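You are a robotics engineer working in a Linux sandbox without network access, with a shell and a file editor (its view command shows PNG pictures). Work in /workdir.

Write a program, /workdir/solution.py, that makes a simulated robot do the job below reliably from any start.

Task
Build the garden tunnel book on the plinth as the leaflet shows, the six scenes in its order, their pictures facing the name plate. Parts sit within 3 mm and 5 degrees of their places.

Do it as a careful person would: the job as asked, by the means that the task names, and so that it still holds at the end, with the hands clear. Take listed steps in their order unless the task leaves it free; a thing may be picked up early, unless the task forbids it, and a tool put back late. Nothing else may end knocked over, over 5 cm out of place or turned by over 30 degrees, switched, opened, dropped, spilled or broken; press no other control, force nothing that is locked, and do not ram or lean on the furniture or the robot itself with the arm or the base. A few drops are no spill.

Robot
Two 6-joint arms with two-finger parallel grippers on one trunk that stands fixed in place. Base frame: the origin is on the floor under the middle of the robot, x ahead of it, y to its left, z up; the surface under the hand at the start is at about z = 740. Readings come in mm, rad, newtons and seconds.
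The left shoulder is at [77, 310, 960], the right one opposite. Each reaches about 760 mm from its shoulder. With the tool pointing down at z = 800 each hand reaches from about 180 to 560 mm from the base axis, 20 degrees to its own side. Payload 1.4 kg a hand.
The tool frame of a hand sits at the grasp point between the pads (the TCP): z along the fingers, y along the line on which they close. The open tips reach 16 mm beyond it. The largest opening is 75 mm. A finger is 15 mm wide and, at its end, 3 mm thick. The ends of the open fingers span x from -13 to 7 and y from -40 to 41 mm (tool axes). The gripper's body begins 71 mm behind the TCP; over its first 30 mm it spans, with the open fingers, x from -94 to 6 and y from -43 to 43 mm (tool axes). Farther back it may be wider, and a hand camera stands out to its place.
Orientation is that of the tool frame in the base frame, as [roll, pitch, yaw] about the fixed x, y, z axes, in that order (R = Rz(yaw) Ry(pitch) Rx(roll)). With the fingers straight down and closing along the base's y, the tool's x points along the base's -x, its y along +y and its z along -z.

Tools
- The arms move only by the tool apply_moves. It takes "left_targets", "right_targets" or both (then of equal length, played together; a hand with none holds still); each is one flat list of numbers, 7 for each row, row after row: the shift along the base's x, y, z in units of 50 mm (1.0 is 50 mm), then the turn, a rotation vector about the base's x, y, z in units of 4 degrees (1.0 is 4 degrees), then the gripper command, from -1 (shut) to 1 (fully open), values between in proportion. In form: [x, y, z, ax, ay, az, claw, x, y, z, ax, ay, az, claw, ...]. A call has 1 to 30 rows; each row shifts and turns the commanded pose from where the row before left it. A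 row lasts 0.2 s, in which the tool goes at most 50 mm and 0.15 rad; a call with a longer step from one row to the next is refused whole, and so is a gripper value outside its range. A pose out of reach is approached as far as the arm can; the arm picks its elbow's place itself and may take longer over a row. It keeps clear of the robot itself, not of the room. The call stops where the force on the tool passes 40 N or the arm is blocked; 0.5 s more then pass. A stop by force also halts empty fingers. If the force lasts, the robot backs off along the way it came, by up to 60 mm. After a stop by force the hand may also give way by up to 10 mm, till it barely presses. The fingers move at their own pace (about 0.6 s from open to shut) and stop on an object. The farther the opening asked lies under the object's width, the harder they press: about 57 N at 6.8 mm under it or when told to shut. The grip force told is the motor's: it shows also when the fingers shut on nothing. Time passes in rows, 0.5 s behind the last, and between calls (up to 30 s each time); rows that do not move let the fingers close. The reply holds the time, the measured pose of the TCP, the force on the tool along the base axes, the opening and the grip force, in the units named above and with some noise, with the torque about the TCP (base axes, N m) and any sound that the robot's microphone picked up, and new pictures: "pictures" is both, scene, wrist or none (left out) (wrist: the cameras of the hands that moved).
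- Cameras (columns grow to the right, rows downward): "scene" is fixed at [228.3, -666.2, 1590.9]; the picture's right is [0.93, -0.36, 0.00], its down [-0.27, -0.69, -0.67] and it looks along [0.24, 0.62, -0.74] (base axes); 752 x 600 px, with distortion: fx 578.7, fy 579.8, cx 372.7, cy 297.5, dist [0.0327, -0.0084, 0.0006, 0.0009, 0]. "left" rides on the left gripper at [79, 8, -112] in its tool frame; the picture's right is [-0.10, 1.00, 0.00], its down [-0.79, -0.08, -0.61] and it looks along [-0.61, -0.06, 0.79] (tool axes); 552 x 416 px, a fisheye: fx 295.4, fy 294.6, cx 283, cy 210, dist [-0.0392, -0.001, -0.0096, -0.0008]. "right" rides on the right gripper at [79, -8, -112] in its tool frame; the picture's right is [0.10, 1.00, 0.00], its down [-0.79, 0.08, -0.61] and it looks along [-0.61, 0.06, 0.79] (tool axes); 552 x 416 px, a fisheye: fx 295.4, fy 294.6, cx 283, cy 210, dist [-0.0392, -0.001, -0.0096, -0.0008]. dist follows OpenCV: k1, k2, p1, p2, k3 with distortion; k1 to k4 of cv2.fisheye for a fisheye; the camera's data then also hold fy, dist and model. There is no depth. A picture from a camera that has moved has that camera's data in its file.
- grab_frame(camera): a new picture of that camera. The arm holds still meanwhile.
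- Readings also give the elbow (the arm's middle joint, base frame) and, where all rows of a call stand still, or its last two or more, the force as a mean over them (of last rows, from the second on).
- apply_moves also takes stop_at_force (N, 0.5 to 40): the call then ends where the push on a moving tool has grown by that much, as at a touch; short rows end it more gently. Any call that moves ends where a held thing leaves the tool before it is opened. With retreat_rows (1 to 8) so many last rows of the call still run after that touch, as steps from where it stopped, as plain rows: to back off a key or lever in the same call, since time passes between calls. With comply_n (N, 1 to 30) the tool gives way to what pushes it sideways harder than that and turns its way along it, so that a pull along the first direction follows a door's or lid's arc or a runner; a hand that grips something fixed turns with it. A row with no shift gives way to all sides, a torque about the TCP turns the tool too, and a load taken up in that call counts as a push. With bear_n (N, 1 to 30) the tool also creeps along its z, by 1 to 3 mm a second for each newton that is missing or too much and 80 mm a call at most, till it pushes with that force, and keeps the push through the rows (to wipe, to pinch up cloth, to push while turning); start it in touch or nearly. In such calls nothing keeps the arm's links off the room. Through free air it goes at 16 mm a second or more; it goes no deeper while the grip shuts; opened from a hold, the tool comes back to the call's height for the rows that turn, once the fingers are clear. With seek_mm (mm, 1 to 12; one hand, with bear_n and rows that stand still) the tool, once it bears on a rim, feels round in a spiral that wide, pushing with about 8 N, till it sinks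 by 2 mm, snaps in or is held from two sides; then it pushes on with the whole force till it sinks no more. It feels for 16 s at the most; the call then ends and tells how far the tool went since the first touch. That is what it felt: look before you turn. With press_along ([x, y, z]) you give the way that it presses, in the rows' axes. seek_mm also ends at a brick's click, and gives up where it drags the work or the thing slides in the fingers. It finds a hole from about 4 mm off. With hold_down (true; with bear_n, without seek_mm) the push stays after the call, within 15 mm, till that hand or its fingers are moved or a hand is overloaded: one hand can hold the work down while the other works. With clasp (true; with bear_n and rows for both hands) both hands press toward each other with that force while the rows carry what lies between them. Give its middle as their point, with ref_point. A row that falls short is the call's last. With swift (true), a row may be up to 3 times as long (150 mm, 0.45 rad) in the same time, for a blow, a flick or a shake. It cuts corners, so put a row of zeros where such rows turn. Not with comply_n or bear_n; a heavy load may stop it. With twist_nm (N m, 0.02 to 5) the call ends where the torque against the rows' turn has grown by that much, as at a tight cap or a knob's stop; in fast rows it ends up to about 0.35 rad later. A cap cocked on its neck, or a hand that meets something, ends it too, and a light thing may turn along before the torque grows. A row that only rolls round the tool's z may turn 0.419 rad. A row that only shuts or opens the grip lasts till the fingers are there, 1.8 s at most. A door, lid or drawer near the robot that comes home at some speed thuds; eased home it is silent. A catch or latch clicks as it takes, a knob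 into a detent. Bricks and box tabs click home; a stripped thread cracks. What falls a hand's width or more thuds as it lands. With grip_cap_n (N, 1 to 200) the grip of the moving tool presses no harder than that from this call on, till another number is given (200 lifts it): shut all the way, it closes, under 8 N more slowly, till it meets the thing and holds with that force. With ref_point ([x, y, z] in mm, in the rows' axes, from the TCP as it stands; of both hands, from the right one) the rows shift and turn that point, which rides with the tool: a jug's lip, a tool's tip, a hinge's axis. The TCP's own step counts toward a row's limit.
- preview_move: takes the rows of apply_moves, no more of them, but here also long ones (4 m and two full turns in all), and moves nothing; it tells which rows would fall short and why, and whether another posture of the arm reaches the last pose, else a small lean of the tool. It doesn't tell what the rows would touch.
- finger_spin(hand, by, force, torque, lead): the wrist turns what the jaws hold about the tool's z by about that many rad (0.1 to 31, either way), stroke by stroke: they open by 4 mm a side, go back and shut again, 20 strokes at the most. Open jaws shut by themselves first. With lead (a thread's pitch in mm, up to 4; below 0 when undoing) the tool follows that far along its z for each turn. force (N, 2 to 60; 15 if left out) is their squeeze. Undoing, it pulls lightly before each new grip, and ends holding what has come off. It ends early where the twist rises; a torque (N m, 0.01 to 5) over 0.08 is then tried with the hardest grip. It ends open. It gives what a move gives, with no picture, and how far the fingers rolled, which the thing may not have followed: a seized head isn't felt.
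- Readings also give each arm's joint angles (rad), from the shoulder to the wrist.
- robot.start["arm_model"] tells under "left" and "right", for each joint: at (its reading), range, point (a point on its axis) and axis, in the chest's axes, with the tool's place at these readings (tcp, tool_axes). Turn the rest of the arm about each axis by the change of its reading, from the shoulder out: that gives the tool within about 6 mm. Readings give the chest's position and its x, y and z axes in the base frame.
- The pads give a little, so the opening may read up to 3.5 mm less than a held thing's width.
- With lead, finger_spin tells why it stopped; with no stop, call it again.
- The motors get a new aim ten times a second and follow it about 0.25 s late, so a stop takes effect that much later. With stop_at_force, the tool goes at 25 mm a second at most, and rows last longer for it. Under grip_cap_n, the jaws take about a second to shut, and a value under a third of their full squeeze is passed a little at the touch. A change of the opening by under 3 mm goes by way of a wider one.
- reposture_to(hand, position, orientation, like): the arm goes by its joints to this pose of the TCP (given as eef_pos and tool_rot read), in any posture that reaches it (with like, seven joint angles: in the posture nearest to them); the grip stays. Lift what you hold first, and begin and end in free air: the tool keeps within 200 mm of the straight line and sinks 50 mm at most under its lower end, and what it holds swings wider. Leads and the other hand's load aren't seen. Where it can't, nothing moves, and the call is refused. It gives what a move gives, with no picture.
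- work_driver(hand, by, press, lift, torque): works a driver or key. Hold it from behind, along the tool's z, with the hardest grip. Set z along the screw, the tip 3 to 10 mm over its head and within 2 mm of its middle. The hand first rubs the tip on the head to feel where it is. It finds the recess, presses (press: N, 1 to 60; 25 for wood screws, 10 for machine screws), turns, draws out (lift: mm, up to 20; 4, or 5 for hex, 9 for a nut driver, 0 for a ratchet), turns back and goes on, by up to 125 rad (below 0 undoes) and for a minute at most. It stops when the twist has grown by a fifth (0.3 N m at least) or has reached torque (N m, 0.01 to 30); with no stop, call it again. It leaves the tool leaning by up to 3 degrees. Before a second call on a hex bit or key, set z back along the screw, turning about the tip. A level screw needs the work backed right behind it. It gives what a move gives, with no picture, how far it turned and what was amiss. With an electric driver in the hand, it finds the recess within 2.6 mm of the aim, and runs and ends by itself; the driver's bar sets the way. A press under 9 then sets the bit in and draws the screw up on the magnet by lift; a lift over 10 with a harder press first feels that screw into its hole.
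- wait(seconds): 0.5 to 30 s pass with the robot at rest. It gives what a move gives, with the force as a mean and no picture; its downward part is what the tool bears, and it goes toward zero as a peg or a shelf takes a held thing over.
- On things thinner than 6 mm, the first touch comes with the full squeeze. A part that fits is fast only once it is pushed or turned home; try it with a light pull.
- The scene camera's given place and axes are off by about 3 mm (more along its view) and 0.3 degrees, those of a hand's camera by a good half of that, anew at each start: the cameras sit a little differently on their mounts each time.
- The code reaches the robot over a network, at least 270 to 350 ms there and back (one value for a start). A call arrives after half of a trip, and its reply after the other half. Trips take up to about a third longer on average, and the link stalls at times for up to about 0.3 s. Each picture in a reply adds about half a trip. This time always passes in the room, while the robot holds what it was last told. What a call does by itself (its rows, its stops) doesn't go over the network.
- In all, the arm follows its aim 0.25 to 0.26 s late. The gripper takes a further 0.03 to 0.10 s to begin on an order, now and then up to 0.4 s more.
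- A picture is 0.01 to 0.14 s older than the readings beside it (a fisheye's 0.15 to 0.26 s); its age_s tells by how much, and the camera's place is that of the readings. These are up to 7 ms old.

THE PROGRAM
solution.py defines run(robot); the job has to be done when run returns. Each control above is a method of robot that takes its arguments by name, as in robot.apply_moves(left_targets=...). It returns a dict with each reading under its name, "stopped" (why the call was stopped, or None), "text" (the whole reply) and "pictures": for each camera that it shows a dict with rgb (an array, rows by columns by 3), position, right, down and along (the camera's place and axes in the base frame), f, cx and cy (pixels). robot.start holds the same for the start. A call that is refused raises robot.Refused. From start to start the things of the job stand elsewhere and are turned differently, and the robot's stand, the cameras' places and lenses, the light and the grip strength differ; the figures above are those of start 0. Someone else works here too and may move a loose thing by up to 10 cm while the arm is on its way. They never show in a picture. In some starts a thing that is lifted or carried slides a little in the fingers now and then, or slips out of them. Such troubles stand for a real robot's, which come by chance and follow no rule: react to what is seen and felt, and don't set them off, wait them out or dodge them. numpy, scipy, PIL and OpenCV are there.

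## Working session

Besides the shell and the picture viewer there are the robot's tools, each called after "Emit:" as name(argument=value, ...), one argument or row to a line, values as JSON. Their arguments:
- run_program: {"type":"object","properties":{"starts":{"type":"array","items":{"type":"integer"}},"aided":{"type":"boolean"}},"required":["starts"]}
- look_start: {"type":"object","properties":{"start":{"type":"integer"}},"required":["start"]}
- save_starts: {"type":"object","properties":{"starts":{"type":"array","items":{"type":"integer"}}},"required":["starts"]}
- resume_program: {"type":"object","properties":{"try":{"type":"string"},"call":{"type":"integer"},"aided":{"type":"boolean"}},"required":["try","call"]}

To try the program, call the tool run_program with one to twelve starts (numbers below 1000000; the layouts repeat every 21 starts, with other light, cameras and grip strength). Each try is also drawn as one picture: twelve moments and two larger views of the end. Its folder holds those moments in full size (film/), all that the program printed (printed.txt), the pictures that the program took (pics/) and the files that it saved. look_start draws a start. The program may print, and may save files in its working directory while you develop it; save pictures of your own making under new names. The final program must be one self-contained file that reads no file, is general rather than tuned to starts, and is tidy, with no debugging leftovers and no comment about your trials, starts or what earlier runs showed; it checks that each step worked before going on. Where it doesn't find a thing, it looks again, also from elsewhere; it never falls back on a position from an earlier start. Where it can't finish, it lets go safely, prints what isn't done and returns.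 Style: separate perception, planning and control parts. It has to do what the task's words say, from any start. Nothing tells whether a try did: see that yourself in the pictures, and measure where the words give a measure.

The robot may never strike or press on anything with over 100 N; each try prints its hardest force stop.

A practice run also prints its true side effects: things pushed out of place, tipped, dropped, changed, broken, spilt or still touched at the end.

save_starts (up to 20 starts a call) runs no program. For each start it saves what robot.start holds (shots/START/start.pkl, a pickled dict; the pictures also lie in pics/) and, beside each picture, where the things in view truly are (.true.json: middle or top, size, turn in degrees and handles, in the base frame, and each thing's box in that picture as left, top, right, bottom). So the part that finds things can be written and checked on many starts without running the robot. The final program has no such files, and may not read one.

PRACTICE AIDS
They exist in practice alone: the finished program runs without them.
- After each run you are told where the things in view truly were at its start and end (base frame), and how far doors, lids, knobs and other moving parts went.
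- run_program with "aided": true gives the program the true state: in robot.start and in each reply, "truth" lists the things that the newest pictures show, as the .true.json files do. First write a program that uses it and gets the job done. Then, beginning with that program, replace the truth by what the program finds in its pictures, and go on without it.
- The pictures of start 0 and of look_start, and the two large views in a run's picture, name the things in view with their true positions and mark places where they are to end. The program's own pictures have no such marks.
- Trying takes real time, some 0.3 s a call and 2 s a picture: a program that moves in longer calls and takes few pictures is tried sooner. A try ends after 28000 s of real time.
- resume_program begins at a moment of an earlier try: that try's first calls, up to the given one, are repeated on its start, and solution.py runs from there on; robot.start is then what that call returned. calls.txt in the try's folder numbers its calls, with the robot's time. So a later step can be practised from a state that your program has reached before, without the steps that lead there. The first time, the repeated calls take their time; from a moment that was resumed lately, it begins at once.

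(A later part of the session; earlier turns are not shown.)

```bash
cd /workdir; cat src/h_job.py
```

```text
# ---------------------------------------------------------------- control: the job

class Builder:
    """Carries out the leaflet's steps and checks each of them."""
    ORDER = (*WALLS, *SCENES, "roof", "crest")
    TRIES = 6

    def __init__(self, robot):
        self.start = robot.start  # DEV
        self.world = World(robot.start)
        self.driver = Driver(robot, self.world)
        self.hands = list(self.world.hands.values())
        self.plinth = self.world.things["plinth"]
        self.parts = [self.world.things[name] for name in self.ORDER]
        self.grip = None
        self.homes = {}   # where each part has been taken from
        self.scans = []   # the pictures of a search for a fallen wall

    def steps(self):
        return [self.survey, self.bring_plinth, self.read_plate,
                *(functools.partial(self.fit, part) for part in self.parts), self.inspect]

    def attempt(self, task):
        """Does a step. After a trouble it takes stock and tries again, a few times."""
        for count in range(self.TRIES):
            try:
                if count:
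                    self.take_stock()
                return task()
            except Trouble as trouble:
                print(trouble)
        raise Trouble("too many tries")

    # finding things

    def look(self, hand, body, *others):
        """Takes a picture to update the estimate. Returns the outline of each body in view."""
        return self.world.track(hand, self.driver.snap(hand), body, *others)

    def sight(self, hand, body):
        """Looks at a body. Returns how well the picture bears out its carrier and all that stands on that."""
        return support(self.look(hand, body), [body.root()] + self.world.riders(body.root()))

    def verify(self, part, views):
        if refuted(views, part):
            part.forget()
            raise Trouble(f"the {part.name} is not to be seen where it was put")

    def overview(self, hand, spot, yaw):
        """Looks down on a spot: fits the known things, forgets those that are gone and searches for the missing."""
        world, pose = self.world, plan_overview(hand, spot, yaw)
        if pose is None:
            return
        self.driver.travel(hand, pose, Driver.OPEN)
        picture = self.driver.snap(hand)
        outlines = world.survey(hand, picture)
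        note("   view", hand.side[0], scores(outlines))  # DEV
        for body in [body for body in outlines if not body.parent and extent(outlines, [body]) > 150]:
            if support(outlines, [body]) < 0.5 and support(world.track(hand, picture, body), [body]) < 0.3:
                body.forget()
        for part in self.homes:
            for seat in [self.homes[part]] + seats_of(world, part.name):
                if part.lost and seat.carrier and seat.carrier.found():
                    guess = functools.partial(part.put, seat.carrier, seat.local, (1, 1, 3, 3, 2, 1))
                    world.confirm(hand, picture, part, guess, 40)
        world.discover(hand, picture)
        for part in world.missing():
            if part.name in WALLS:
                self.scans = self.scans[-2:] + [world.scan(hand, picture)]
                world.discover_fallen(hand, picture, part, self.scans, spot)
            elif part.name == "roof" and world.riders(self.plinth):
                world.discover_on_book(hand, picture, part)

    def survey(self):
        """Looks over the table with both hands."""
        for hand in self.hands:
            side = np.sign(hand.arm.base[1])
            for spot, yaw in (((530, 280 * side), 60), ((540, 280 * side), 0), ((450, 0), 70)):
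                self.overview(hand, spot, yaw)
        self.search()

    def search(self):
        """Looks for what is missing, first round where it was last, then all over the table."""
        self.scans = []
        spots = [body.pose()[:2, 3] + offset for offset in ((0, 0), (-50, -80), (-50, 80))
                 for body in self.world.missing() if body.anchor is not None]
        for spot, yaw in itertools.product(spots + corners((520, 340), (0, 180, -180, 400, -400)), (30, 80)):
            hand = self.world.hands[SIDES[int(spot[1] < 0)]]
            if self.world.missing():
                self.overview(self.world.other(hand) if self.world.held(hand) else hand, spot, yaw)
        if self.world.missing():
            raise Trouble("cannot find: " + ", ".join(body.name for body in self.world.missing()))

    def take_stock(self):
        """Notes whether a part has left the fingers, and finds again what is lost."""
        for hand in self.hands:
            if self.world.held(hand) and hand.opening < EMPTY:
                self.world.held(hand).forget()
                self.driver.set_jaws(hand, self.grip.handle.opening)
        self.search()

    def watch(self, hand, target, facing):
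        """Takes a picture of a face at the plinth, with the other hand out of the way; none if it can't."""
        other = self.world.other(hand)
        self.driver.make_way(other)
        view = plan_watch(self.world, hand, target, facing, [rest_pose(other)])
        if view is None:
            return None
        self.driver.travel(hand, view, Driver.OPEN)
        return self.driver.snap(hand)

    def read_plate(self):
        """Finds the end of the plinth that bears the name plate."""
        pose = self.plinth.pose()
        for hand in sorted(self.hands, key=lambda hand: -abs(pose[:2, 1] @ (pose[:2, 3] - hand.arm.base[:2]))):
            picture = self.watch(hand, pose[:3, 3], pose[:3, 1])
            if picture and support(self.world.track(hand, picture, self.plinth), [self.plinth]) > 0.5:
                side = self.world.plate_side(hand, picture)
                if side:
                    self.plinth.pivot = self.plinth.pivot @ turn(z=180 * (side > 0))
                    return
        self.plinth.forget()
        raise Trouble("cannot see the name plate")

    def inspect(self):
        """Looks at the finished book with both hands and puts right what is out of place."""
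        for part in self.parts:
            self.world.loosen(part, (0.3, 0.3, 0.5, 0.3, 0.3, 0.3))
        roof, crest, views = *self.parts[-2:], []
        for hand in reversed(self.hands):
            pose = self.plinth.pose()
            picture = self.watch(hand, pose[:3, 3] + (0, 0, 90), pose[:3, 1])
            if picture:
                views.append(self.world.track(hand, picture, roof, crest))
        note("final", *(f"{part.name} {unstep(inv(self.plinth.pose()) @ part.pose())}\n" for part in self.parts))  # DEV
        self.verify(roof, views)
        self.verify(crest, views)
        self.fit(crest)
        if self.undone():
            raise Trouble("out of place: " + ", ".join(self.undone()))

    def undone(self):
        return [part.name for part in self.parts if not seated(self.world, part)]

    # taking hold

    def aim(self, body, grip):
        """Looks at a thing from above its handle. Returns where the fingertips are, in the handle's axes."""
        hand, before = grip.hand, body.pose() @ grip.handle.pose
        if self.sight(hand, body) < 0.35:
            body.root().forget()
            raise Trouble(f"the {body.name} is not where it was")
        if gap(before, body.pose() @ grip.handle.pose)[0] > 25:
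            raise Trouble(f"the {body.name} has been moved")
        off = apply(inv(body.pose() @ grip.handle.pose) @ hand.pose(), TIPS)[0]
        note("   aim", off, "lean", unstep(body.local())[3], "joints", hand.joints)  # DEV
        return off

    def seize(self, body, grip):
        """Brings the fingers down on both sides of a handle and shuts them; gently, if that tips the thing."""
        hand, handle, driver = grip.hand, grip.handle, self.driver

        def rungs(above):
            way = (body.pose() @ handle.pose)[:3, 2]
            return ladder(hand, body.pose() @ grip.held, handle.below + above, way)[::-1]

        def centred():
            off = self.aim(body, grip)
            return np.hypot(off[0] / 2, off[1]) < handle.play / 2

        driver.travel(hand, rungs(3 + RUNG)[0], handle.opening)
        sure = centred() and handle.play > 5
        for _ in range(4):
            driver.follow(hand, rungs(3)[:1])
            if sure or centred():
                break
        driver.glide(hand, rungs(3)[1:], 1.2 * RUNG)
        if self.aim(body, grip)[2] > 7:
            driver.lift(hand, RUNG)
            raise Trouble(f"the fingers have not got round the {body.name}")
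        pose, lean, _ = grip.tipped(body.pose())
        tool = pose @ grip.held
        note("   closing lean", lean, "abs", unstep(inv(body.root().pose()) @ tool @ inv(grip.held))[3])  # DEV
        if np.linalg.norm(unstep(inv(tool) @ hand.pose())[:3] / (2, 1, 1.5)) > 1.4:
            driver.glide(hand, [tool], 4)
        driver.set_jaws(hand, 0, grip_cap_n=8 if lean > 2 else handle.squeeze)
        note("   shut", hand.opening, unstep(inv(tool) @ hand.pose()))  # DEV
        if not handle.fits(hand.opening):
            driver.set_jaws(hand, handle.opening)
            raise Trouble(f"the fingers have missed the {body.name}")
        return lean > 2

    def take(self, part, grip):
        note("take", part.name, grip.name)  # DEV
        hand, carrier = grip.hand, part.root()
        self.grip = grip
        try:
            gently = self.seize(part, grip)
            holder = self.world.holder(part)
            self.homes[part] = Seat(*holder, 14) if holder else Seat(None, part.pose(), 0, slack=8)
            part.put(hand, grip.settled(part), (1.5, 0.4, 1.5, 1.5, 2, 0.8), grip.handle.pose)
        finally:
            self.world.jostle(carrier)
        self.driver.glide(hand, [shift(z=10) @ hand.pose()], 5, rest=0)
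        self.driver.lift(hand, RUNG)
        if gently:
            self.driver.set_jaws(hand, 0, grip_cap_n=grip.handle.squeeze)
        self.check_hold(part)
        self.look(hand, part)

    def check_hold(self, part):
        """Feels whether a part is still held. A wall that has slid down is held by its thinner top."""
        grip, hand = self.grip, self.grip.hand
        if hand.opening < EMPTY:
            raise Trouble(f"the {part.name} has slipped out")
        if part.name in WALLS and grip.handle is not TAB and TAB.fits(hand.opening):
            print(f"the {part.name} has slid down in the fingers")
            grip.handle = TAB
            part.put(hand, inv(grip.held), (3, 0.4, 3, 1.5, 4, 0.8), TAB.pose)
            self.look(hand, part)

    # the plinth

    def bring_plinth(self):
        """Slides the plinth to where the arms reach all of its seats. The roof is set aside if it is in the way."""
        roof = self.world.things["roof"]
        for _ in range(5):
            if within_reach(self.world):
                return
            path = plan_slide(self.world)
            if roof.parent in self.hands or not roof.parent and distance_to([roof], swept(self.plinth, path)) < 8:
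                self.move(roof, free_seats(self.world, roof, path))
            else:
                self.drag(path)
        raise Trouble("the plinth is not within reach")

    def drag(self, path):
        grip, path = plan_drag(self.world, path)
        if not grip:
            raise Trouble("no hand reaches the plinth")
        note("drag", grip.name, len(path), unstep(path[-1]))  # DEV
        hand, driver = grip.hand, self.driver
        driver.make_way(self.world.other(hand))
        self.seize(self.plinth, grip)
        held = inv(hand.pose()) @ self.plinth.pose()

        def place():
            return level(hand.pose() @ held)

        try:
            driver.glide(hand, [shift(z=12) @ hand.pose()], 6)   # takes most of the weight off the table
            for poses in (path, path[-1:], path[-1:]):
                far, angle = gap(place(), path[-1])
                note("   drag", far, angle, driver.lag[hand.side], hand.opening)  # DEV
                if far > 6 or angle > 3:
                    driver.glide(hand, [pose @ inv(place()) @ hand.pose() for pose in poses], 12)
        finally:
            if hand.opening > EMPTY:
                driver.relax(hand, 4)
            self.world.set_down(self.plinth, place(), 8)
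            driver.set_jaws(hand, grip.handle.opening)
            driver.lift(hand, 6 * RUNG)
        if self.sight(hand, self.plinth) < 0.4:
            self.plinth.forget()
            raise Trouble("the plinth is not where it was left")
        note("   dragged", unstep(self.plinth.pose()), askew(self.world, self.plinth.pose()))  # DEV

    # putting parts in

    def fit(self, part):
        """Brings a part to its place in the book, unless it is there."""
        if seated(self.world, part):
            return
        grip = self.grip
        if part.parent in self.hands and (grip.seat is self.homes[part] or not grip.reaches(grip.seat, 12)):
            self.put_back(part)
        self.move(part, seats_of(self.world, part.name))

    def move(self, part, seats):
        if part.parent not in self.hands:
            grip = plan_grip(self.world, part, seats)
            if not grip:
                if seats and seats[0].carrier:
                    self.bring_plinth()
                raise Trouble(f"no hand has reached both the {part.name} and its place")
            self.take(part, grip)
        self.insert(part, self.grip)

    def post(self, grip):
        """Sets the idle hand where its camera sees the part go in."""
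        watcher, mouth = self.world.other(grip.hand), grip.seat.mouth()
        tools = [mouth @ shift(z=z) @ grip.held for z in (-grip.seat.depth, 40)]
        pose = plan_watch(self.world, watcher, mouth[:3, 3] + (0, 0, 10), (mouth @ grip.handle.pose)[:3, 1], tools)
        if pose is not None and gap(pose, watcher.pose())[0] > 25:
            self.driver.travel(watcher, pose, Driver.OPEN)

    def measure(self, part, grip, doubt=None):
        """Looks at a held part and its seat with both cameras. Returns its offset from the seat's mouth."""
        self.check_hold(part)
        if doubt:
            self.world.loosen(part, doubt)
        seat, before = grip.seat, grip.seat.mouth()
        carriers = [seat.carrier.root()] if seat.carrier else []
        views = [self.look(hand, part, *carriers) for hand in (self.world.other(grip.hand), grip.hand)]
        note("  offset", *seat.offset(part), unstep(inv(seat.mouth()) @ part.pose()), "in hand", unstep(inv(grip.handle.pose) @ grip.held @ part.local() @ grip.handle.pose))  # DEV
        if refuted(views, part) and seat is not self.homes[part]:
            grip.seat = self.homes[part]
            raise Trouble(f"the {part.name} has shifted in the fingers and has to go back")
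        if gap(before, seat.mouth())[0] > 15:
            raise Trouble(f"the {part.name}'s place has been moved")
        return seat.offset(part)

    def insert(self, part, grip):
        """Carries a held part over its seat, lines it up by sight and lowers it in."""
        hand, seat, driver = grip.hand, grip.seat, self.driver

        def goal(height):
            return grip.tipped(seat.mouth() @ shift(z=height))[0] @ inv(part.local())

        for legs in (1, 2, 3):
            self.check_hold(part)
            if legs > 1 and grip.handle.below > 20:   # it can have slid far without dropping out
                self.look(hand, part)
            driver.travel(hand, goal(14), legs=legs)
        self.post(grip)
        self.measure(part, grip, (2, 0.2, 2, 0.5, 3, 0.3))
        for height in (6, 2.5, 2.5, 2.5, 2.5):
            driver.glide(hand, [goal(height)], 4)
            off, above = self.measure(part, grip)
            if off < seat.slack and above < 5:
                break
        for height, pace in ((-min(12, seat.depth - 3), 3), (-seat.depth - 0.7, 8)):
            driver.glide(hand, [goal(height)], pace)
            off, above = self.measure(part, grip, (0.5, 0.1, 1, 0.3, 1, 0.2))
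            if above > max(height, -seat.depth) + 6:
                raise Trouble(f"the {part.name} has not gone in")
        if above > 1.2 - seat.depth:
            driver.glide(hand, [goal(-seat.depth - 1.5)], 3)
        self.release(part, grip)

    def release(self, part, grip):
        hand, seat = grip.hand, grip.seat
        self.driver.set_jaws(hand, grip.handle.parting)
        part.put(seat.carrier, seat.local, np.array([1, 1, 1.2, 0.8, 0.8, 0.5]) * seat.slack)
        self.driver.lift(hand, grip.handle.below + 24)
        self.verify(part, [self.look(self.world.other(hand), part)])
        note("  seated", 1, seat.offset(part)[0], seat.offset(part)[1] + seat.depth, unstep(inv(seat.local) @ part.local()))  # DEV
        if not seat.holds(part):
            raise Trouble(f"the {part.name} is not seated")

    def put_back(self, part):
        """Returns a held part to where it was taken from; failing that, lets go of it there."""
        self.grip.seat = self.homes[part]
        for _ in range(3):
            try:
                return self.insert(part, self.grip)
            except Trouble as trouble:
                print(trouble)
            if part.parent not in self.hands or self.grip.hand.opening < EMPTY:
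                break
        self.driver.set_jaws(self.grip.hand, self.grip.handle.opening)
        part.forget()
        raise Trouble(f"the {part.name} has not gone back to where it was")

    def withdraw(self):
        """Empties the hands and takes them clear."""
        tasks = [functools.partial(self.put_back, part) for part in self.parts if part.parent in self.hands]
        tasks += [functools.partial(self.driver.make_way, hand) for hand in self.hands]
        for task in tasks:
            try:
                task()
            except Trouble as trouble:
                print(trouble)


def run(robot):
    builder = Builder(robot)
    try:
        for task in builder.steps():
            builder.attempt(task)
    except Trouble:
        print("not done: " + ", ".join(builder.undone() or ["the last check"]))
    builder.withdraw()
```

```bash
cd /workdir; cat src/b_models.py; cat dev/t64.py; cat dev/devtools.py dev/e4.py
```

```text
# ---------------------------------------------------------------- the kit: shapes made of convex pieces

COLOURS = dict(   # of faces that look up, in a light in which the table has its colour
    table=(135, 160, 135), board=(100, 105, 98), rim=(186, 172, 112), holder=(178, 145, 90),
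    wood=(102, 77, 51), brass=(250, 222, 86), slot=(25, 14, 7), wall=(235, 242, 205),
    groove=(80, 74, 54), roof=(85, 132, 85), ridge=(4, 12, 3), gold=(290, 236, 86),
    blue=(180, 248, 264), yellow=(248, 210, 62), green=(136, 204, 110), purple=(164, 130, 194),
    pink=(304, 184, 202), cream=(340, 336, 262), fence=(300, 340, 260), card=(148, 146, 112),
    gripper=(30, 30, 26))
WALLS = ("first wall", "second wall")
SCENES = ("blue", "yellow", "green", "purple", "pink", "cream")   # from the back to the name plate
BOARDS = {   # where each board's holders are, and what stands in them
    "wall board": {"first wall": (-50, 0), "second wall": (-105.3, 0),
                   "green": (70, -66), "yellow": (70, -22), "pink": (70, 22), "blue": (70, 66)},
    "roof board": {"purple": (-72.3, -43.5), "cream": (-72.3, 22.5), "crest": (58.2, 65.8)}}
BOARD_TOP, HOLDER_FLOOR = 6.7, 8.7


def corners(*spans):
    return list(itertools.product(*spans))


def both(half, middle=0):
    return middle - half, middle + half


def box(colour, xs, ys, zs):
    return colour, corners(xs, ys, zs)


def sheet(colour, outline, half):
    return colour, [(x, y, z) for x, z in outline for y in both(half)]


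def plinth_pieces():
    """The name plate is on the side of -y."""
    return [box("wood", both(79.75), both(63.65), (1.65, 12)), box("wood", both(74), both(60), (12, 26)),
            box("brass", both(30), (-60.5, -60), (14.5, 24.5)),
            *(box("slot", both(4, x), both(40), (25, 26.02)) for x in both(53))]


def wall_pieces():
    """A plate with a foot below, a tab on top and flared grooves on the side of +x."""
    grooves = (np.arange(6) - 2.5) * 16
    lows = [(-50, -48)] + [(y + 1.6, y + 4) for y in grooves]
    highs = [(y - 1.6, y - 4) for y in grooves] + [(50, 48)]
    return [box("wall", both(4), both(50), (14, 90)),
            ("wall", corners(both(4), both(20), (90, 96)) + corners(both(2.1), both(17.6), (100,))),
            ("wall", corners(both(4), both(39.5), (3, 14)) + corners(both(2), both(38), (0,))),
            *(("wall", corners((4, 11), (low[0], high[0]), (14, 81.4)) + corners((4, 11), (low[1], high[1]), (86,)))
              for low, high in zip(lows, highs)),
            *(box("groove", (4, 10.95), both(1.6, y), (14, 77.4)) for y in grooves)]


def roof_pieces():
    """A plate with six windows, two slots for the tabs and a slotted ridge."""
    plates = [(both(40.2), both(15))]
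    for s in (-1, 1):
        plates += [(both(40.2), (s * 46.9, s * 54)), ((s * 40.2, s * 48.4), both(54)), ((s * 57.4, s * 66), both(54))]
        for t in (-1, 1):
            plates += [((s * 48.4, s * 57.4), (t * 20.6, t * 54)), ((s * 12.4, s * 15.5), (t * 15, t * 46.9))]
    return [box("roof", both(31.8), both(12), (6, 22)), box("ridge", both(15.3), both(2.35), (21, 22.02)),
            *(box("roof", xs, ys, (0, 6)) for xs, ys in plates)]


def board_pieces(name):
    pieces = [box("board", both(130), both(95), (BOARD_TOP - 0.3, BOARD_TOP)),
              box("rim", both(130), both(95), (0, BOARD_TOP - 0.3))]
    for part, (x, y) in BOARDS[name].items():
        long, wide, top = (9.7, 46, 23) if part in WALLS else (54.7, 7.6, 17.3) if part in SCENES else (21.8, 8.1, 19)
        pieces.append(box("holder", both(long, x), both(wide, y), (BOARD_TOP, top)))
    return pieces


def scene_pieces(colour):
    """A frame with its cut-outs; the picture is on the side of -y."""
    sill = dict(blue=73.6, yellow=32, green=21, purple=16.5, pink=11, cream=10)[colour]
    outlines = [[(-45.5, 0), (-48, 2.5), (-48, sill), (48, sill), (48, 2.5), (45.5, 0)]]
    if colour != "blue":
        outlines += [corners(xs, zs) for xs, zs in
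                     (((-48, -37), (sill, 73.6)), ((37, 48), (sill, 73.6)), (both(37), (67, 73.6)))]
    borders = dict(
        purple=[[(-22, 16.5), (-27, 23)], [(-27, 23), (-20, 31), (-27, 41)],
                [(-27, 41), (-18.5, 49), (-24, 58.5)], [(-24, 58.5), (-13, 67)]],
        pink=[[(23, 11), (28, 18)], [(28, 18), (21, 27), (29, 37)],
              [(29, 37), (22, 47), (28, 57)], [(28, 57), (17, 67)]],
        cream=[[(s * x, z) for x, z in edge] for s in (-1, 1)
               for edge in ([(36.9, 44), (29, 60)], [(29, 60), (12, 67)])])
    outlines += [edge + [(37 * np.sign(x), z) for x, z in (edge[0], edge[-1])] for edge in borders.get(colour, [])]
    if colour == "yellow":
        outlines.append([(-20, 32), (-20, 42), (-6, 56), (8, 42), (8, 32)])
    pickets = [[(x - 2.5, 21), (x - 2.5, 30.5), (x, 33), (x + 2.5, 30.5), (x + 2.5, 21)] for x in range(-33, 34, 11)]
    return ([sheet(colour, outline, 1.1) for outline in outlines]
            + [sheet("fence", outline, 1.1) for outline in pickets if colour == "green"])


def crest_pieces():
    head = [(s * x, z) for s in (-1, 1) for x, z in ((14.7, 17.5), (23.4, 26.5), (17.3, 41.3))] + [(0, 47)]
    return [("gold", corners(both(14.7), both(2), (2, 17.5)) + corners(both(13), both(1.3), (0,))),
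            sheet("gold", head, 2)]


def finger_pieces(sign):
    """One finger from its tip upward; its pad lies in the plane y = 0."""
    cuts = [(15, 5.75, -6.5, 0.1, 0.1, 2.8), (-12.8, 6.7, -28.4, 0.45, 0.45, 7.0),
            (-51, 7.0, -66, 2.8, 4.1, 22.5), (-66, 7.0, -96, 3.7, 4.1, 24.5)]
    rings = [[(front, sign * a, z), (back, sign * b, z), *corners((front, back), (sign * thick,), (z,))]
             for z, front, back, a, b, thick in cuts]
    return [("gripper", low + high) for low, high in zip(rings, rings[1:])]


def palm_pieces():
    return [box("gripper", (-96, 7), both(46), (-101, -57))]


def kit():
    """The shape of each thing on the table, by name."""
    shapes = {"plinth": Shape(plinth_pieces()), "roof": Shape(roof_pieces()), "crest": Shape(crest_pieces())}
    shapes.update({name: Shape(board_pieces(name)) for name in BOARDS})
    shapes.update({name: Shape(wall_pieces()) for name in WALLS})
    shapes.update({name: Shape(scene_pieces(name), back="card") for name in SCENES})
    return shapes
# replays runs; pickles the world before each watcher look at a held part (with the following own look)
import sys,pickle,os,io,contextlib,numpy as np
for run in sys.argv[1:]:
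    d='/workdir/runs/'+run; L=pickle.load(open(d+'/log.pkl','rb'))
    class Fake:
        Refused=Exception; start=L[0][1]; i=0
        def __getattr__(s,k):
            def f(**kw):
                s.i+=1; assert L[s.i][1]['call']==k; return L[s.i][1]
            return f
    G={}; exec(open(d+'/solution.py').read(),G); fk=Fake(); W=G['World']; old=W.track; R=[]
    nm=lambda x:getattr(x,'name',getattr(x,'side',None))
    def track(w,H,pic,*things):
        r=L[fk.i][1]; p=things[0]
        rec=dict(run=run,i=fk.i,tag=L[fk.i][0],side=H.side,things=[t.name for t in things],parent=nm(p.parent),reply={k:v for k,v in r.items() if k.startswith(('left_','right_'))},
            data=r['pictures'][H.side],state=w.state.copy(),spread=w.spread.astype(np.float64),places={k:(nm(t.parent),t.anchor,t.pivot,t.lost) for k,t in w.things.items()})
        o=old(w,H,pic,*things); rec['after']=p.local(); rec['pose']=p.pose(); R.append(rec); return o
    W.track=track; os.makedirs('/tmp/x%d'%os.getpid(),exist_ok=True); os.chdir('/tmp/x%d'%os.getpid())
    try:
        with contextlib.redirect_stdout(io.StringIO()): G['run'](fk)
    except Exception as e: print(run,repr(e))
    pickle.dump((L[0][1],R),open(d+'/looks.pkl','wb')); print(run,len(R),flush=True)
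import pickle, time, sys
np.set_printoptions(precision=2,suppress=True,linewidth=200)
def tpose(t,dz):
    return shift(*t['centre'])@turn(z=t['yaw'])@shift(z=-dz)
NAMES={'plinth':'weighted plinth','wall board':'board for walls and scenes','roof board':'board for roof and scenes','roof':'pergola roof','crest':'gold crest','blue':'blue sky scene','yellow':'yellow cottage scene','green':'green fence scene','purple':'purple vine scene','pink':'pink blossom scene','cream':'cream arch scene'}
def truth_world(start,truth=None):
    w=World(start); T={t['name']:t for t in truth or start['truth']}
    for n in ('plinth',*BOARDS): w.things[n].put(None,shift(*T[NAMES[n]]['centre'][:2],TABLE)@turn(z=T[NAMES[n]]['yaw']),(.5,.5,.1,.05,.05,.5))
    w.things['roof'].put(None,tpose(T[NAMES['roof']],11),(2,2,3,5,5,1))
    return w
def draw(pic,outl,s=3,crop=False):
    im=cv2.resize(np.clip(pic.rgb[...,::-1],0,255).astype(np.uint8),None,fx=s,fy=s,interpolation=cv2.INTER_CUBIC); A=[]
    for o in outl:
        P=o.pixels+o.normals*o.expected[:,None]; A.append(P)
        for p,h in zip(P,o.hits): cv2.circle(im,(int((p[0]+.5)*s*8-4),int((p[1]+.5)*s*8-4)),7,(0,255,0) if h else (0,0,255),-1,cv2.LINE_AA,3)
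    if crop and A:
        A=np.concatenate(A); a=np.maximum((A.min(0)-12)*s,0).astype(int); b=((A.max(0)+12)*s).astype(int); im=im[a[1]:b[1],a[0]:b[0]]
    return im
def rectify(pic,cam,T,xs,zs,res=8,plane='xz',off=0):
    u,v=np.meshgrid(np.arange(xs[0],xs[1],1/res),np.arange(zs[1],zs[0],-1/res)); o=0*u+off
    P=np.stack({'xz':[u,o,v],'xy':[u,v,o],'yz':[o,u,v]}[plane],-1); uv=pic.project(apply(inv(cam)@T,P)).astype(np.float32)
    im=cv2.remap(np.clip(pic.rgb[...,::-1],0,255).astype(np.uint8),uv[...,0],uv[...,1],cv2.INTER_CUBIC)
    for x in range(int(np.ceil(xs[0]/10))*10,int(xs[1])+1,10):
        X=int((x-xs[0])*res); cv2.putText(im,str(x),(X-10,12),0,.4,(0,255,255),1)
        for z in range(int(np.ceil(zs[0]/10))*10,int(zs[1])+1,10):
            Z=int((zs[1]-z)*res); cv2.circle(im,(X,Z),1,(0,255,255),-1); cv2.putText(im,str(z),(0,Z+4),0,.4,(0,255,255),1)
    return im
def render(w,pic,cam):
    h,ww=pic.rgb.shape[:2]; uv=np.stack(np.meshgrid(np.arange(ww),np.arange(h)),-1).reshape(-1,2); S=w.solids()
    return np.concatenate([cast(S,cam,pic.rays(uv[i:i+20000]))[1] for i in range(0,len(uv),20000)]).reshape(h,ww,3)[...,::-1].astype(np.uint8)
class Rec:
    """robot wrapper that logs all calls"""
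    def __init__(s,robot,n=0): s.r=robot; s.start=robot.start; s.Refused=robot.Refused; s.log=[('start',robot.start)]; s.last=robot.start; s.tag=''; s.n=n; s.truth=robot.start.get('truth'); s.t0=time.time()
    def __getattr__(s,k):
        def f(**kw):
            r=getattr(s.r,k)(**kw); s.n+=1
            if 'left_opening' in r: s.last=r
            s.log.append((s.tag,dict(s.last,pictures=r.get('pictures'),truth=r.get('truth'),call=k,kw=kw,n=s.n)))
            return r
        return f
    def save(s): pickle.dump(s.log,open('log.pkl','wb')); print('calls',s.n,'robot time',s.last['time_s'],'real',round(time.time()-s.t0))
def state(d,H):
    r=d.reply; s=H.side
    return 'pos %s F %s T %s op %s gf %s stop %s %s'%(H.pose()[:3,3],r[s+'_ft_force'],r[s+'_wrist_torque'],r[s+'_opening'],r[s+'_gripper_force'],r['stopped'],[l for l in r['text'].split('\n') if ':' not in l or 'sound' in l.lower() or 'reach' in l])
def scores(o): return ' '.join('%s %d/%d'%(SHORT.get(b.name,b.name[:4]),v.share.sum(),100*v.score) for b,v in o.items())
def lookpose(target,yaw,pitch,dist,roll=0,el=25):
    R=turn(z=yaw)@turn(y=-pitch)@turn(x=roll)@DOWN
    ray=apply(R,[-np.sin(np.radians(el)),0,np.cos(np.radians(el))])
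    return frame(R[:3,:3],np.array(target)-dist*ray-apply(R,[79,0,-112]))
def room(H,T): return H.arm.solve(H.reading_for(T))[1]
def checkpoint(name,rec,w,d):
    pickle.dump(dict(n=rec.n,state=w.state,spread=w.spread,jaws=d.jaws,things={k:(getattr(b.parent,'name',getattr(b.parent,'side',None)),b.anchor,b.pivot) for k,b in w.things.items()},start=rec.start0 if 'start0' in rec.__dict__ else rec.start),open(name+'.ck','wb')); print('checkpoint',name,'call',rec.n)
def restore(path,robot):
    c=pickle.load(open(path,'rb')); w=truth_world(c['start']); rec=Rec(robot,c['n']); rec.start0=c['start']; d=Driver(rec,w); d.take(robot.start); d.jaws=c['jaws']
    w.state,w.spread=c['state'],c['spread']
    for k,(p,a,pv) in c['things'].items(): w.things[k].pivot=pv; w.things[k].parent=w.things.get(p) or w.hands.get(p); w.things[k].anchor=a
    return rec,w,d
def hold(w,H,b,doubt=(1,.5,1,.5,1,.5)):
    b.put(H,inv(H.pose())@b.pose(),doubt)
def replay(run,skip=(),upto=None):
    L=pickle.load(open(run+'/log.pkl','rb')); w=truth_world(L[0][1]); V=[]
    for i,(tag,r) in enumerate(L[:upto]):
        if 'left_opening' in r: last=r
        for h in SIDES:
            if h in (r.get('pictures') or {}):
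                for H in w.hands.values(): H.read(last)
                H=w.hands[h]; pic=Picture(r['pictures'][h]); o=w.observe(H,pic,w.placed())
                V.append(dict(i=i,tag=tag,side=h,pic=pic,cam=H.camera.pose(),tool=H.pose(),op=H.opening,mask=w.mask(H,pic),poses={b.name:b.pose() for b in w.placed()},sc={b.name:(len(v.index),v.score) for b,v in o.items()}))
    return w,V
import inspect
def defaults(fn): return {k:float(v.default) for k,v in inspect.signature(fn).parameters.items() if v.default is not inspect._empty}
class Fixed:
    def __init__(s,shape,T,name=''): s.shape,s.T,s.name=shape,T,name
    def pose(s): return s.T
def refine(fn,names,free,w,V,par=None,iters=4,sd=(.5,.5,.5,.4,.4,.4),arg=lambda n:(),limit=(2.5,1.6,1,.7,.6,.6),prior=.03):
    par=dict(defaults(fn),**(par or {})); shapes={n:b.shape for n,b in w.things.items()}; X={}
    for it in range(iters):
        H=np.eye(len(free))*prior; g=np.zeros(len(free)); sc=[]; dP={}; out=[]
        for n in names:
            sh=shapes[n]=Shape(fn(*arg(n),**par)); tg=np.array(sh.tags)
            def pts(p):
                Vx=[np.array(v,float) for _,v in fn(*arg(n),**p)]
                return np.array([Vx[ip][a]*(1-t)+Vx[ip][b]*t for ip,a,b,t in sh.tags])
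            p0=pts(par); dP[n]=np.stack([(pts(dict(par,**{k:par[k]+.01}))-p0)/.01 for k in free],-1)
        for iv,v in enumerate(V):
            solids=[(shapes.get(n) or v['shapes'][n],T) for n,T in v['poses'].items()]
            for n in names:
                if n not in v['poses'] or np.linalg.norm(v['poses'][n][:3,3]-v['cam'][:3,3])>380: continue
                x=X.get((iv,n),np.zeros(6)); M=shift(*shapes[n].middle)
                b=Fixed(shapes[n],v['poses'][n]@M@step(x)@inv(M),n); S=[(sh,b.T if T is v['poses'][n] else T) for sh,T in solids]
                o=Outline(b,v['pic'],v['cam'],S,v['mask'])
                if len(o.index)<20: continue
                o.search(v['cam'],np.eye(6)*100,limit[it]); dx=np.zeros(6); Pi=np.diag(1/np.square(sd))
                for k in range(4):
                    A,p=o.match(dx); dx=np.linalg.solve(A+Pi,p-Pi@x)
                X[iv,n]=x+dx; sc.append((o.score,len(o.index))); out.append((v,o))
                if o.score<.25: continue
                r=o.found-o.slopes@dx; wt=o.good*o.share/(1+(r/o.width)**2)**2/(2*o.width)**2
                Jd=np.einsum('nc,nck->nk',o.slopes[:,:3],dP[n][o.index]); Jc=o.slopes; Hc=np.linalg.inv((Jc.T*wt)@Jc+Pi); C=(Jc.T*wt)@Jd
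                H+=(Jd.T*wt)@Jd-C.T@Hc@C; g+=(Jd.T*wt)@r
        d=np.linalg.solve(H,g)
        for k,x in zip(free,d): par[k]+=x
        sc=np.array(sc)
    print(fn.__name__,'score %.3f'%(sc[:,0]@sc[:,1]/sc[:,1].sum()),', '.join('%s=%.2f(%.2f)'%(k,par[k],s) for k,s in zip(free,np.sqrt(np.diag(np.linalg.inv(H))))))
    return par,out
def showfit(out,path,n=6,cols=3,s=4):
    from mont import mont
    out=sorted(out,key=lambda x:-x[1].share.sum())[:2*n:2]
    mont([draw(v['pic'],[o],s,True) for v,o in out],path,cols,1)
def view_outlines(v,shapes,names,limit=.6):
    pic=Picture(v['data']); S=[(shapes[n],T) for n,T in v['poses'].items()]+[(shapes['grip'+k[-1]],T) for k,T in v['grip'].items()]; out=[]
    for n in names:
        o=Outline(Fixed(shapes[n],v['poses'][n],n),pic,v['cam'],S,v['mask'])
        if len(o.index)>8: o.search(v['cam'],np.eye(6)*100,limit); o.match(np.zeros(6)); out.append(o)
    return pic,out
def all_shapes(): return dict(kit(),grip0=Shape(palm_pieces()),grip1=Shape(finger_pieces(-1)),grip2=Shape(finger_pieces(1)))
def shot(k):
    import json,glob
    st=pickle.load(open('/workdir/shots/%d/start.pkl'%k,'rb')); T={}
    for f in glob.glob('/workdir/shots/%d/pics/*.true.json'%k): T.update({t['name']:t for t in json.load(open(f))['things']})
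    return st,T

VERBOSE=True; NOTES=sys.stdout; _print=print
def note(*a):
    if VERBOSE: _print(*[('%.2f'%x if isinstance(x,(float,np.floating)) else x) for x in a],file=NOTES,flush=True)

SHORT={'first wall':'W1','second wall':'W2','wall board':'BL','roof board':'BR','left finger':'f','right finger':'f'}
def remark(reply,hand,goal):
    odd=[l for l in reply['text'].split('\n') if not l.startswith(('left_','right_','time_s','chest','head pan','stops so far','left joints','right joints'))]
    f=np.array(reply[hand.side+'_ft_force']); e=change(goal,hand.reading)
    if odd or reply['stopped'] or np.abs(f).max()>7 or np.abs(e[:3]).max()>7: note('   REPLY',hand.side[0],'t',reply['time_s'],'F',f,'miss',e.round(1),'op',hand.opening,odd,reply['stopped'])
def dump(b,rec,k):
    w=b.world; nm=lambda x:getattr(x,'name',getattr(x,'side',None))
    pickle.dump(dict(k=k,n=rec.n,state=w.state,spread=w.spread,jaws=b.driver.jaws,start=b.start,things={k:(nm(t.parent),t.anchor,t.pivot) for k,t in w.things.items()}),open('%02d.ck'%k,'wb'))
def load(path,rec):
    c=pickle.load(open(path,'rb')); now=rec.start; rec.start=c['start']; rec.n=c['n']; b=Builder(rec); w=b.world
    for H in b.hands: H.read(now)
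    b.driver.jaws=c['jaws']; w.state,w.spread=c['state'],c['spread']
    for k,(p,a,pv) in c['things'].items(): t=w.things[k]; t.pivot=pv; t.parent=w.things.get(p) or w.hands.get(p); t.anchor=a; t.lost=a is None
    return b,c['k']
def record_views(rec):
    VV={}
    def snapshot(w,H): return dict(cam=H.camera.pose(),tool=H.pose(),poses={b.name:b.pose() for b in w.placed()},held={b.name:b.parent.side for b in w.placed() if hasattr(b.parent,'side')},parents={b.name:getattr(b.parent,'name',None) for b in w.placed()},
        grip={'%s%d'%(h.side,k):b.pose() for h in w.hands.values() for k,b in enumerate([h]+h.fingers)},errors=w.state[H.rows].copy(),foot=w.state[H.foot.rows].copy(),joints=H.joints.copy())
    def hook(name):
        old=getattr(World,name)
        def f(w,H,pic,*a):
            i=len(rec.log)-1
            if i not in VV: VV[i]=dict(i=i,n=rec.n,tag=rec.tag,side=H.side,before=snapshot(w,H),mask=np.packbits(w.mask(H,pic)))
            r=old(w,H,pic,*a); VV[i].update(snapshot(w,H)); return r
        setattr(World,name,f)
    for n in ('survey','track','discover'): hook(n)
    return VV
RESUME=None; LAST=99; SETUP=None
def run(robot):
    global NOTES,print
    NOTES=open('notes.txt','w'); k=0
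    def print(*a): note('!!',*a); _print('[%d/%d]'%(k,rec.n),' '.join(map(str,a))[:100])
    rec=Rec(robot); VV=record_views(rec)
    b,first=load(RESUME,rec) if RESUME else (Builder(rec),0)
    if SETUP: SETUP(b,rec)
    try:
        try:
            for k,task in list(enumerate(b.steps()))[first:LAST]:
                note('== step',k,'call',rec.n,'t',rec.last['time_s'],'real',round(time.time()-rec.t0),'cpu',round(time.process_time())); dump(b,rec,k); rec.tag=k
                b.attempt(task)
        except Trouble: print('NOT DONE',b.undone())
        if LAST==99: b.withdraw()
    finally:
        pickle.dump(rec.log,open('log.pkl','wb')); pickle.dump(list(VV.values()),open('views.pkl','wb'))
        for t in b.world.placed(): note(t.name,unstep(t.pose()))
```

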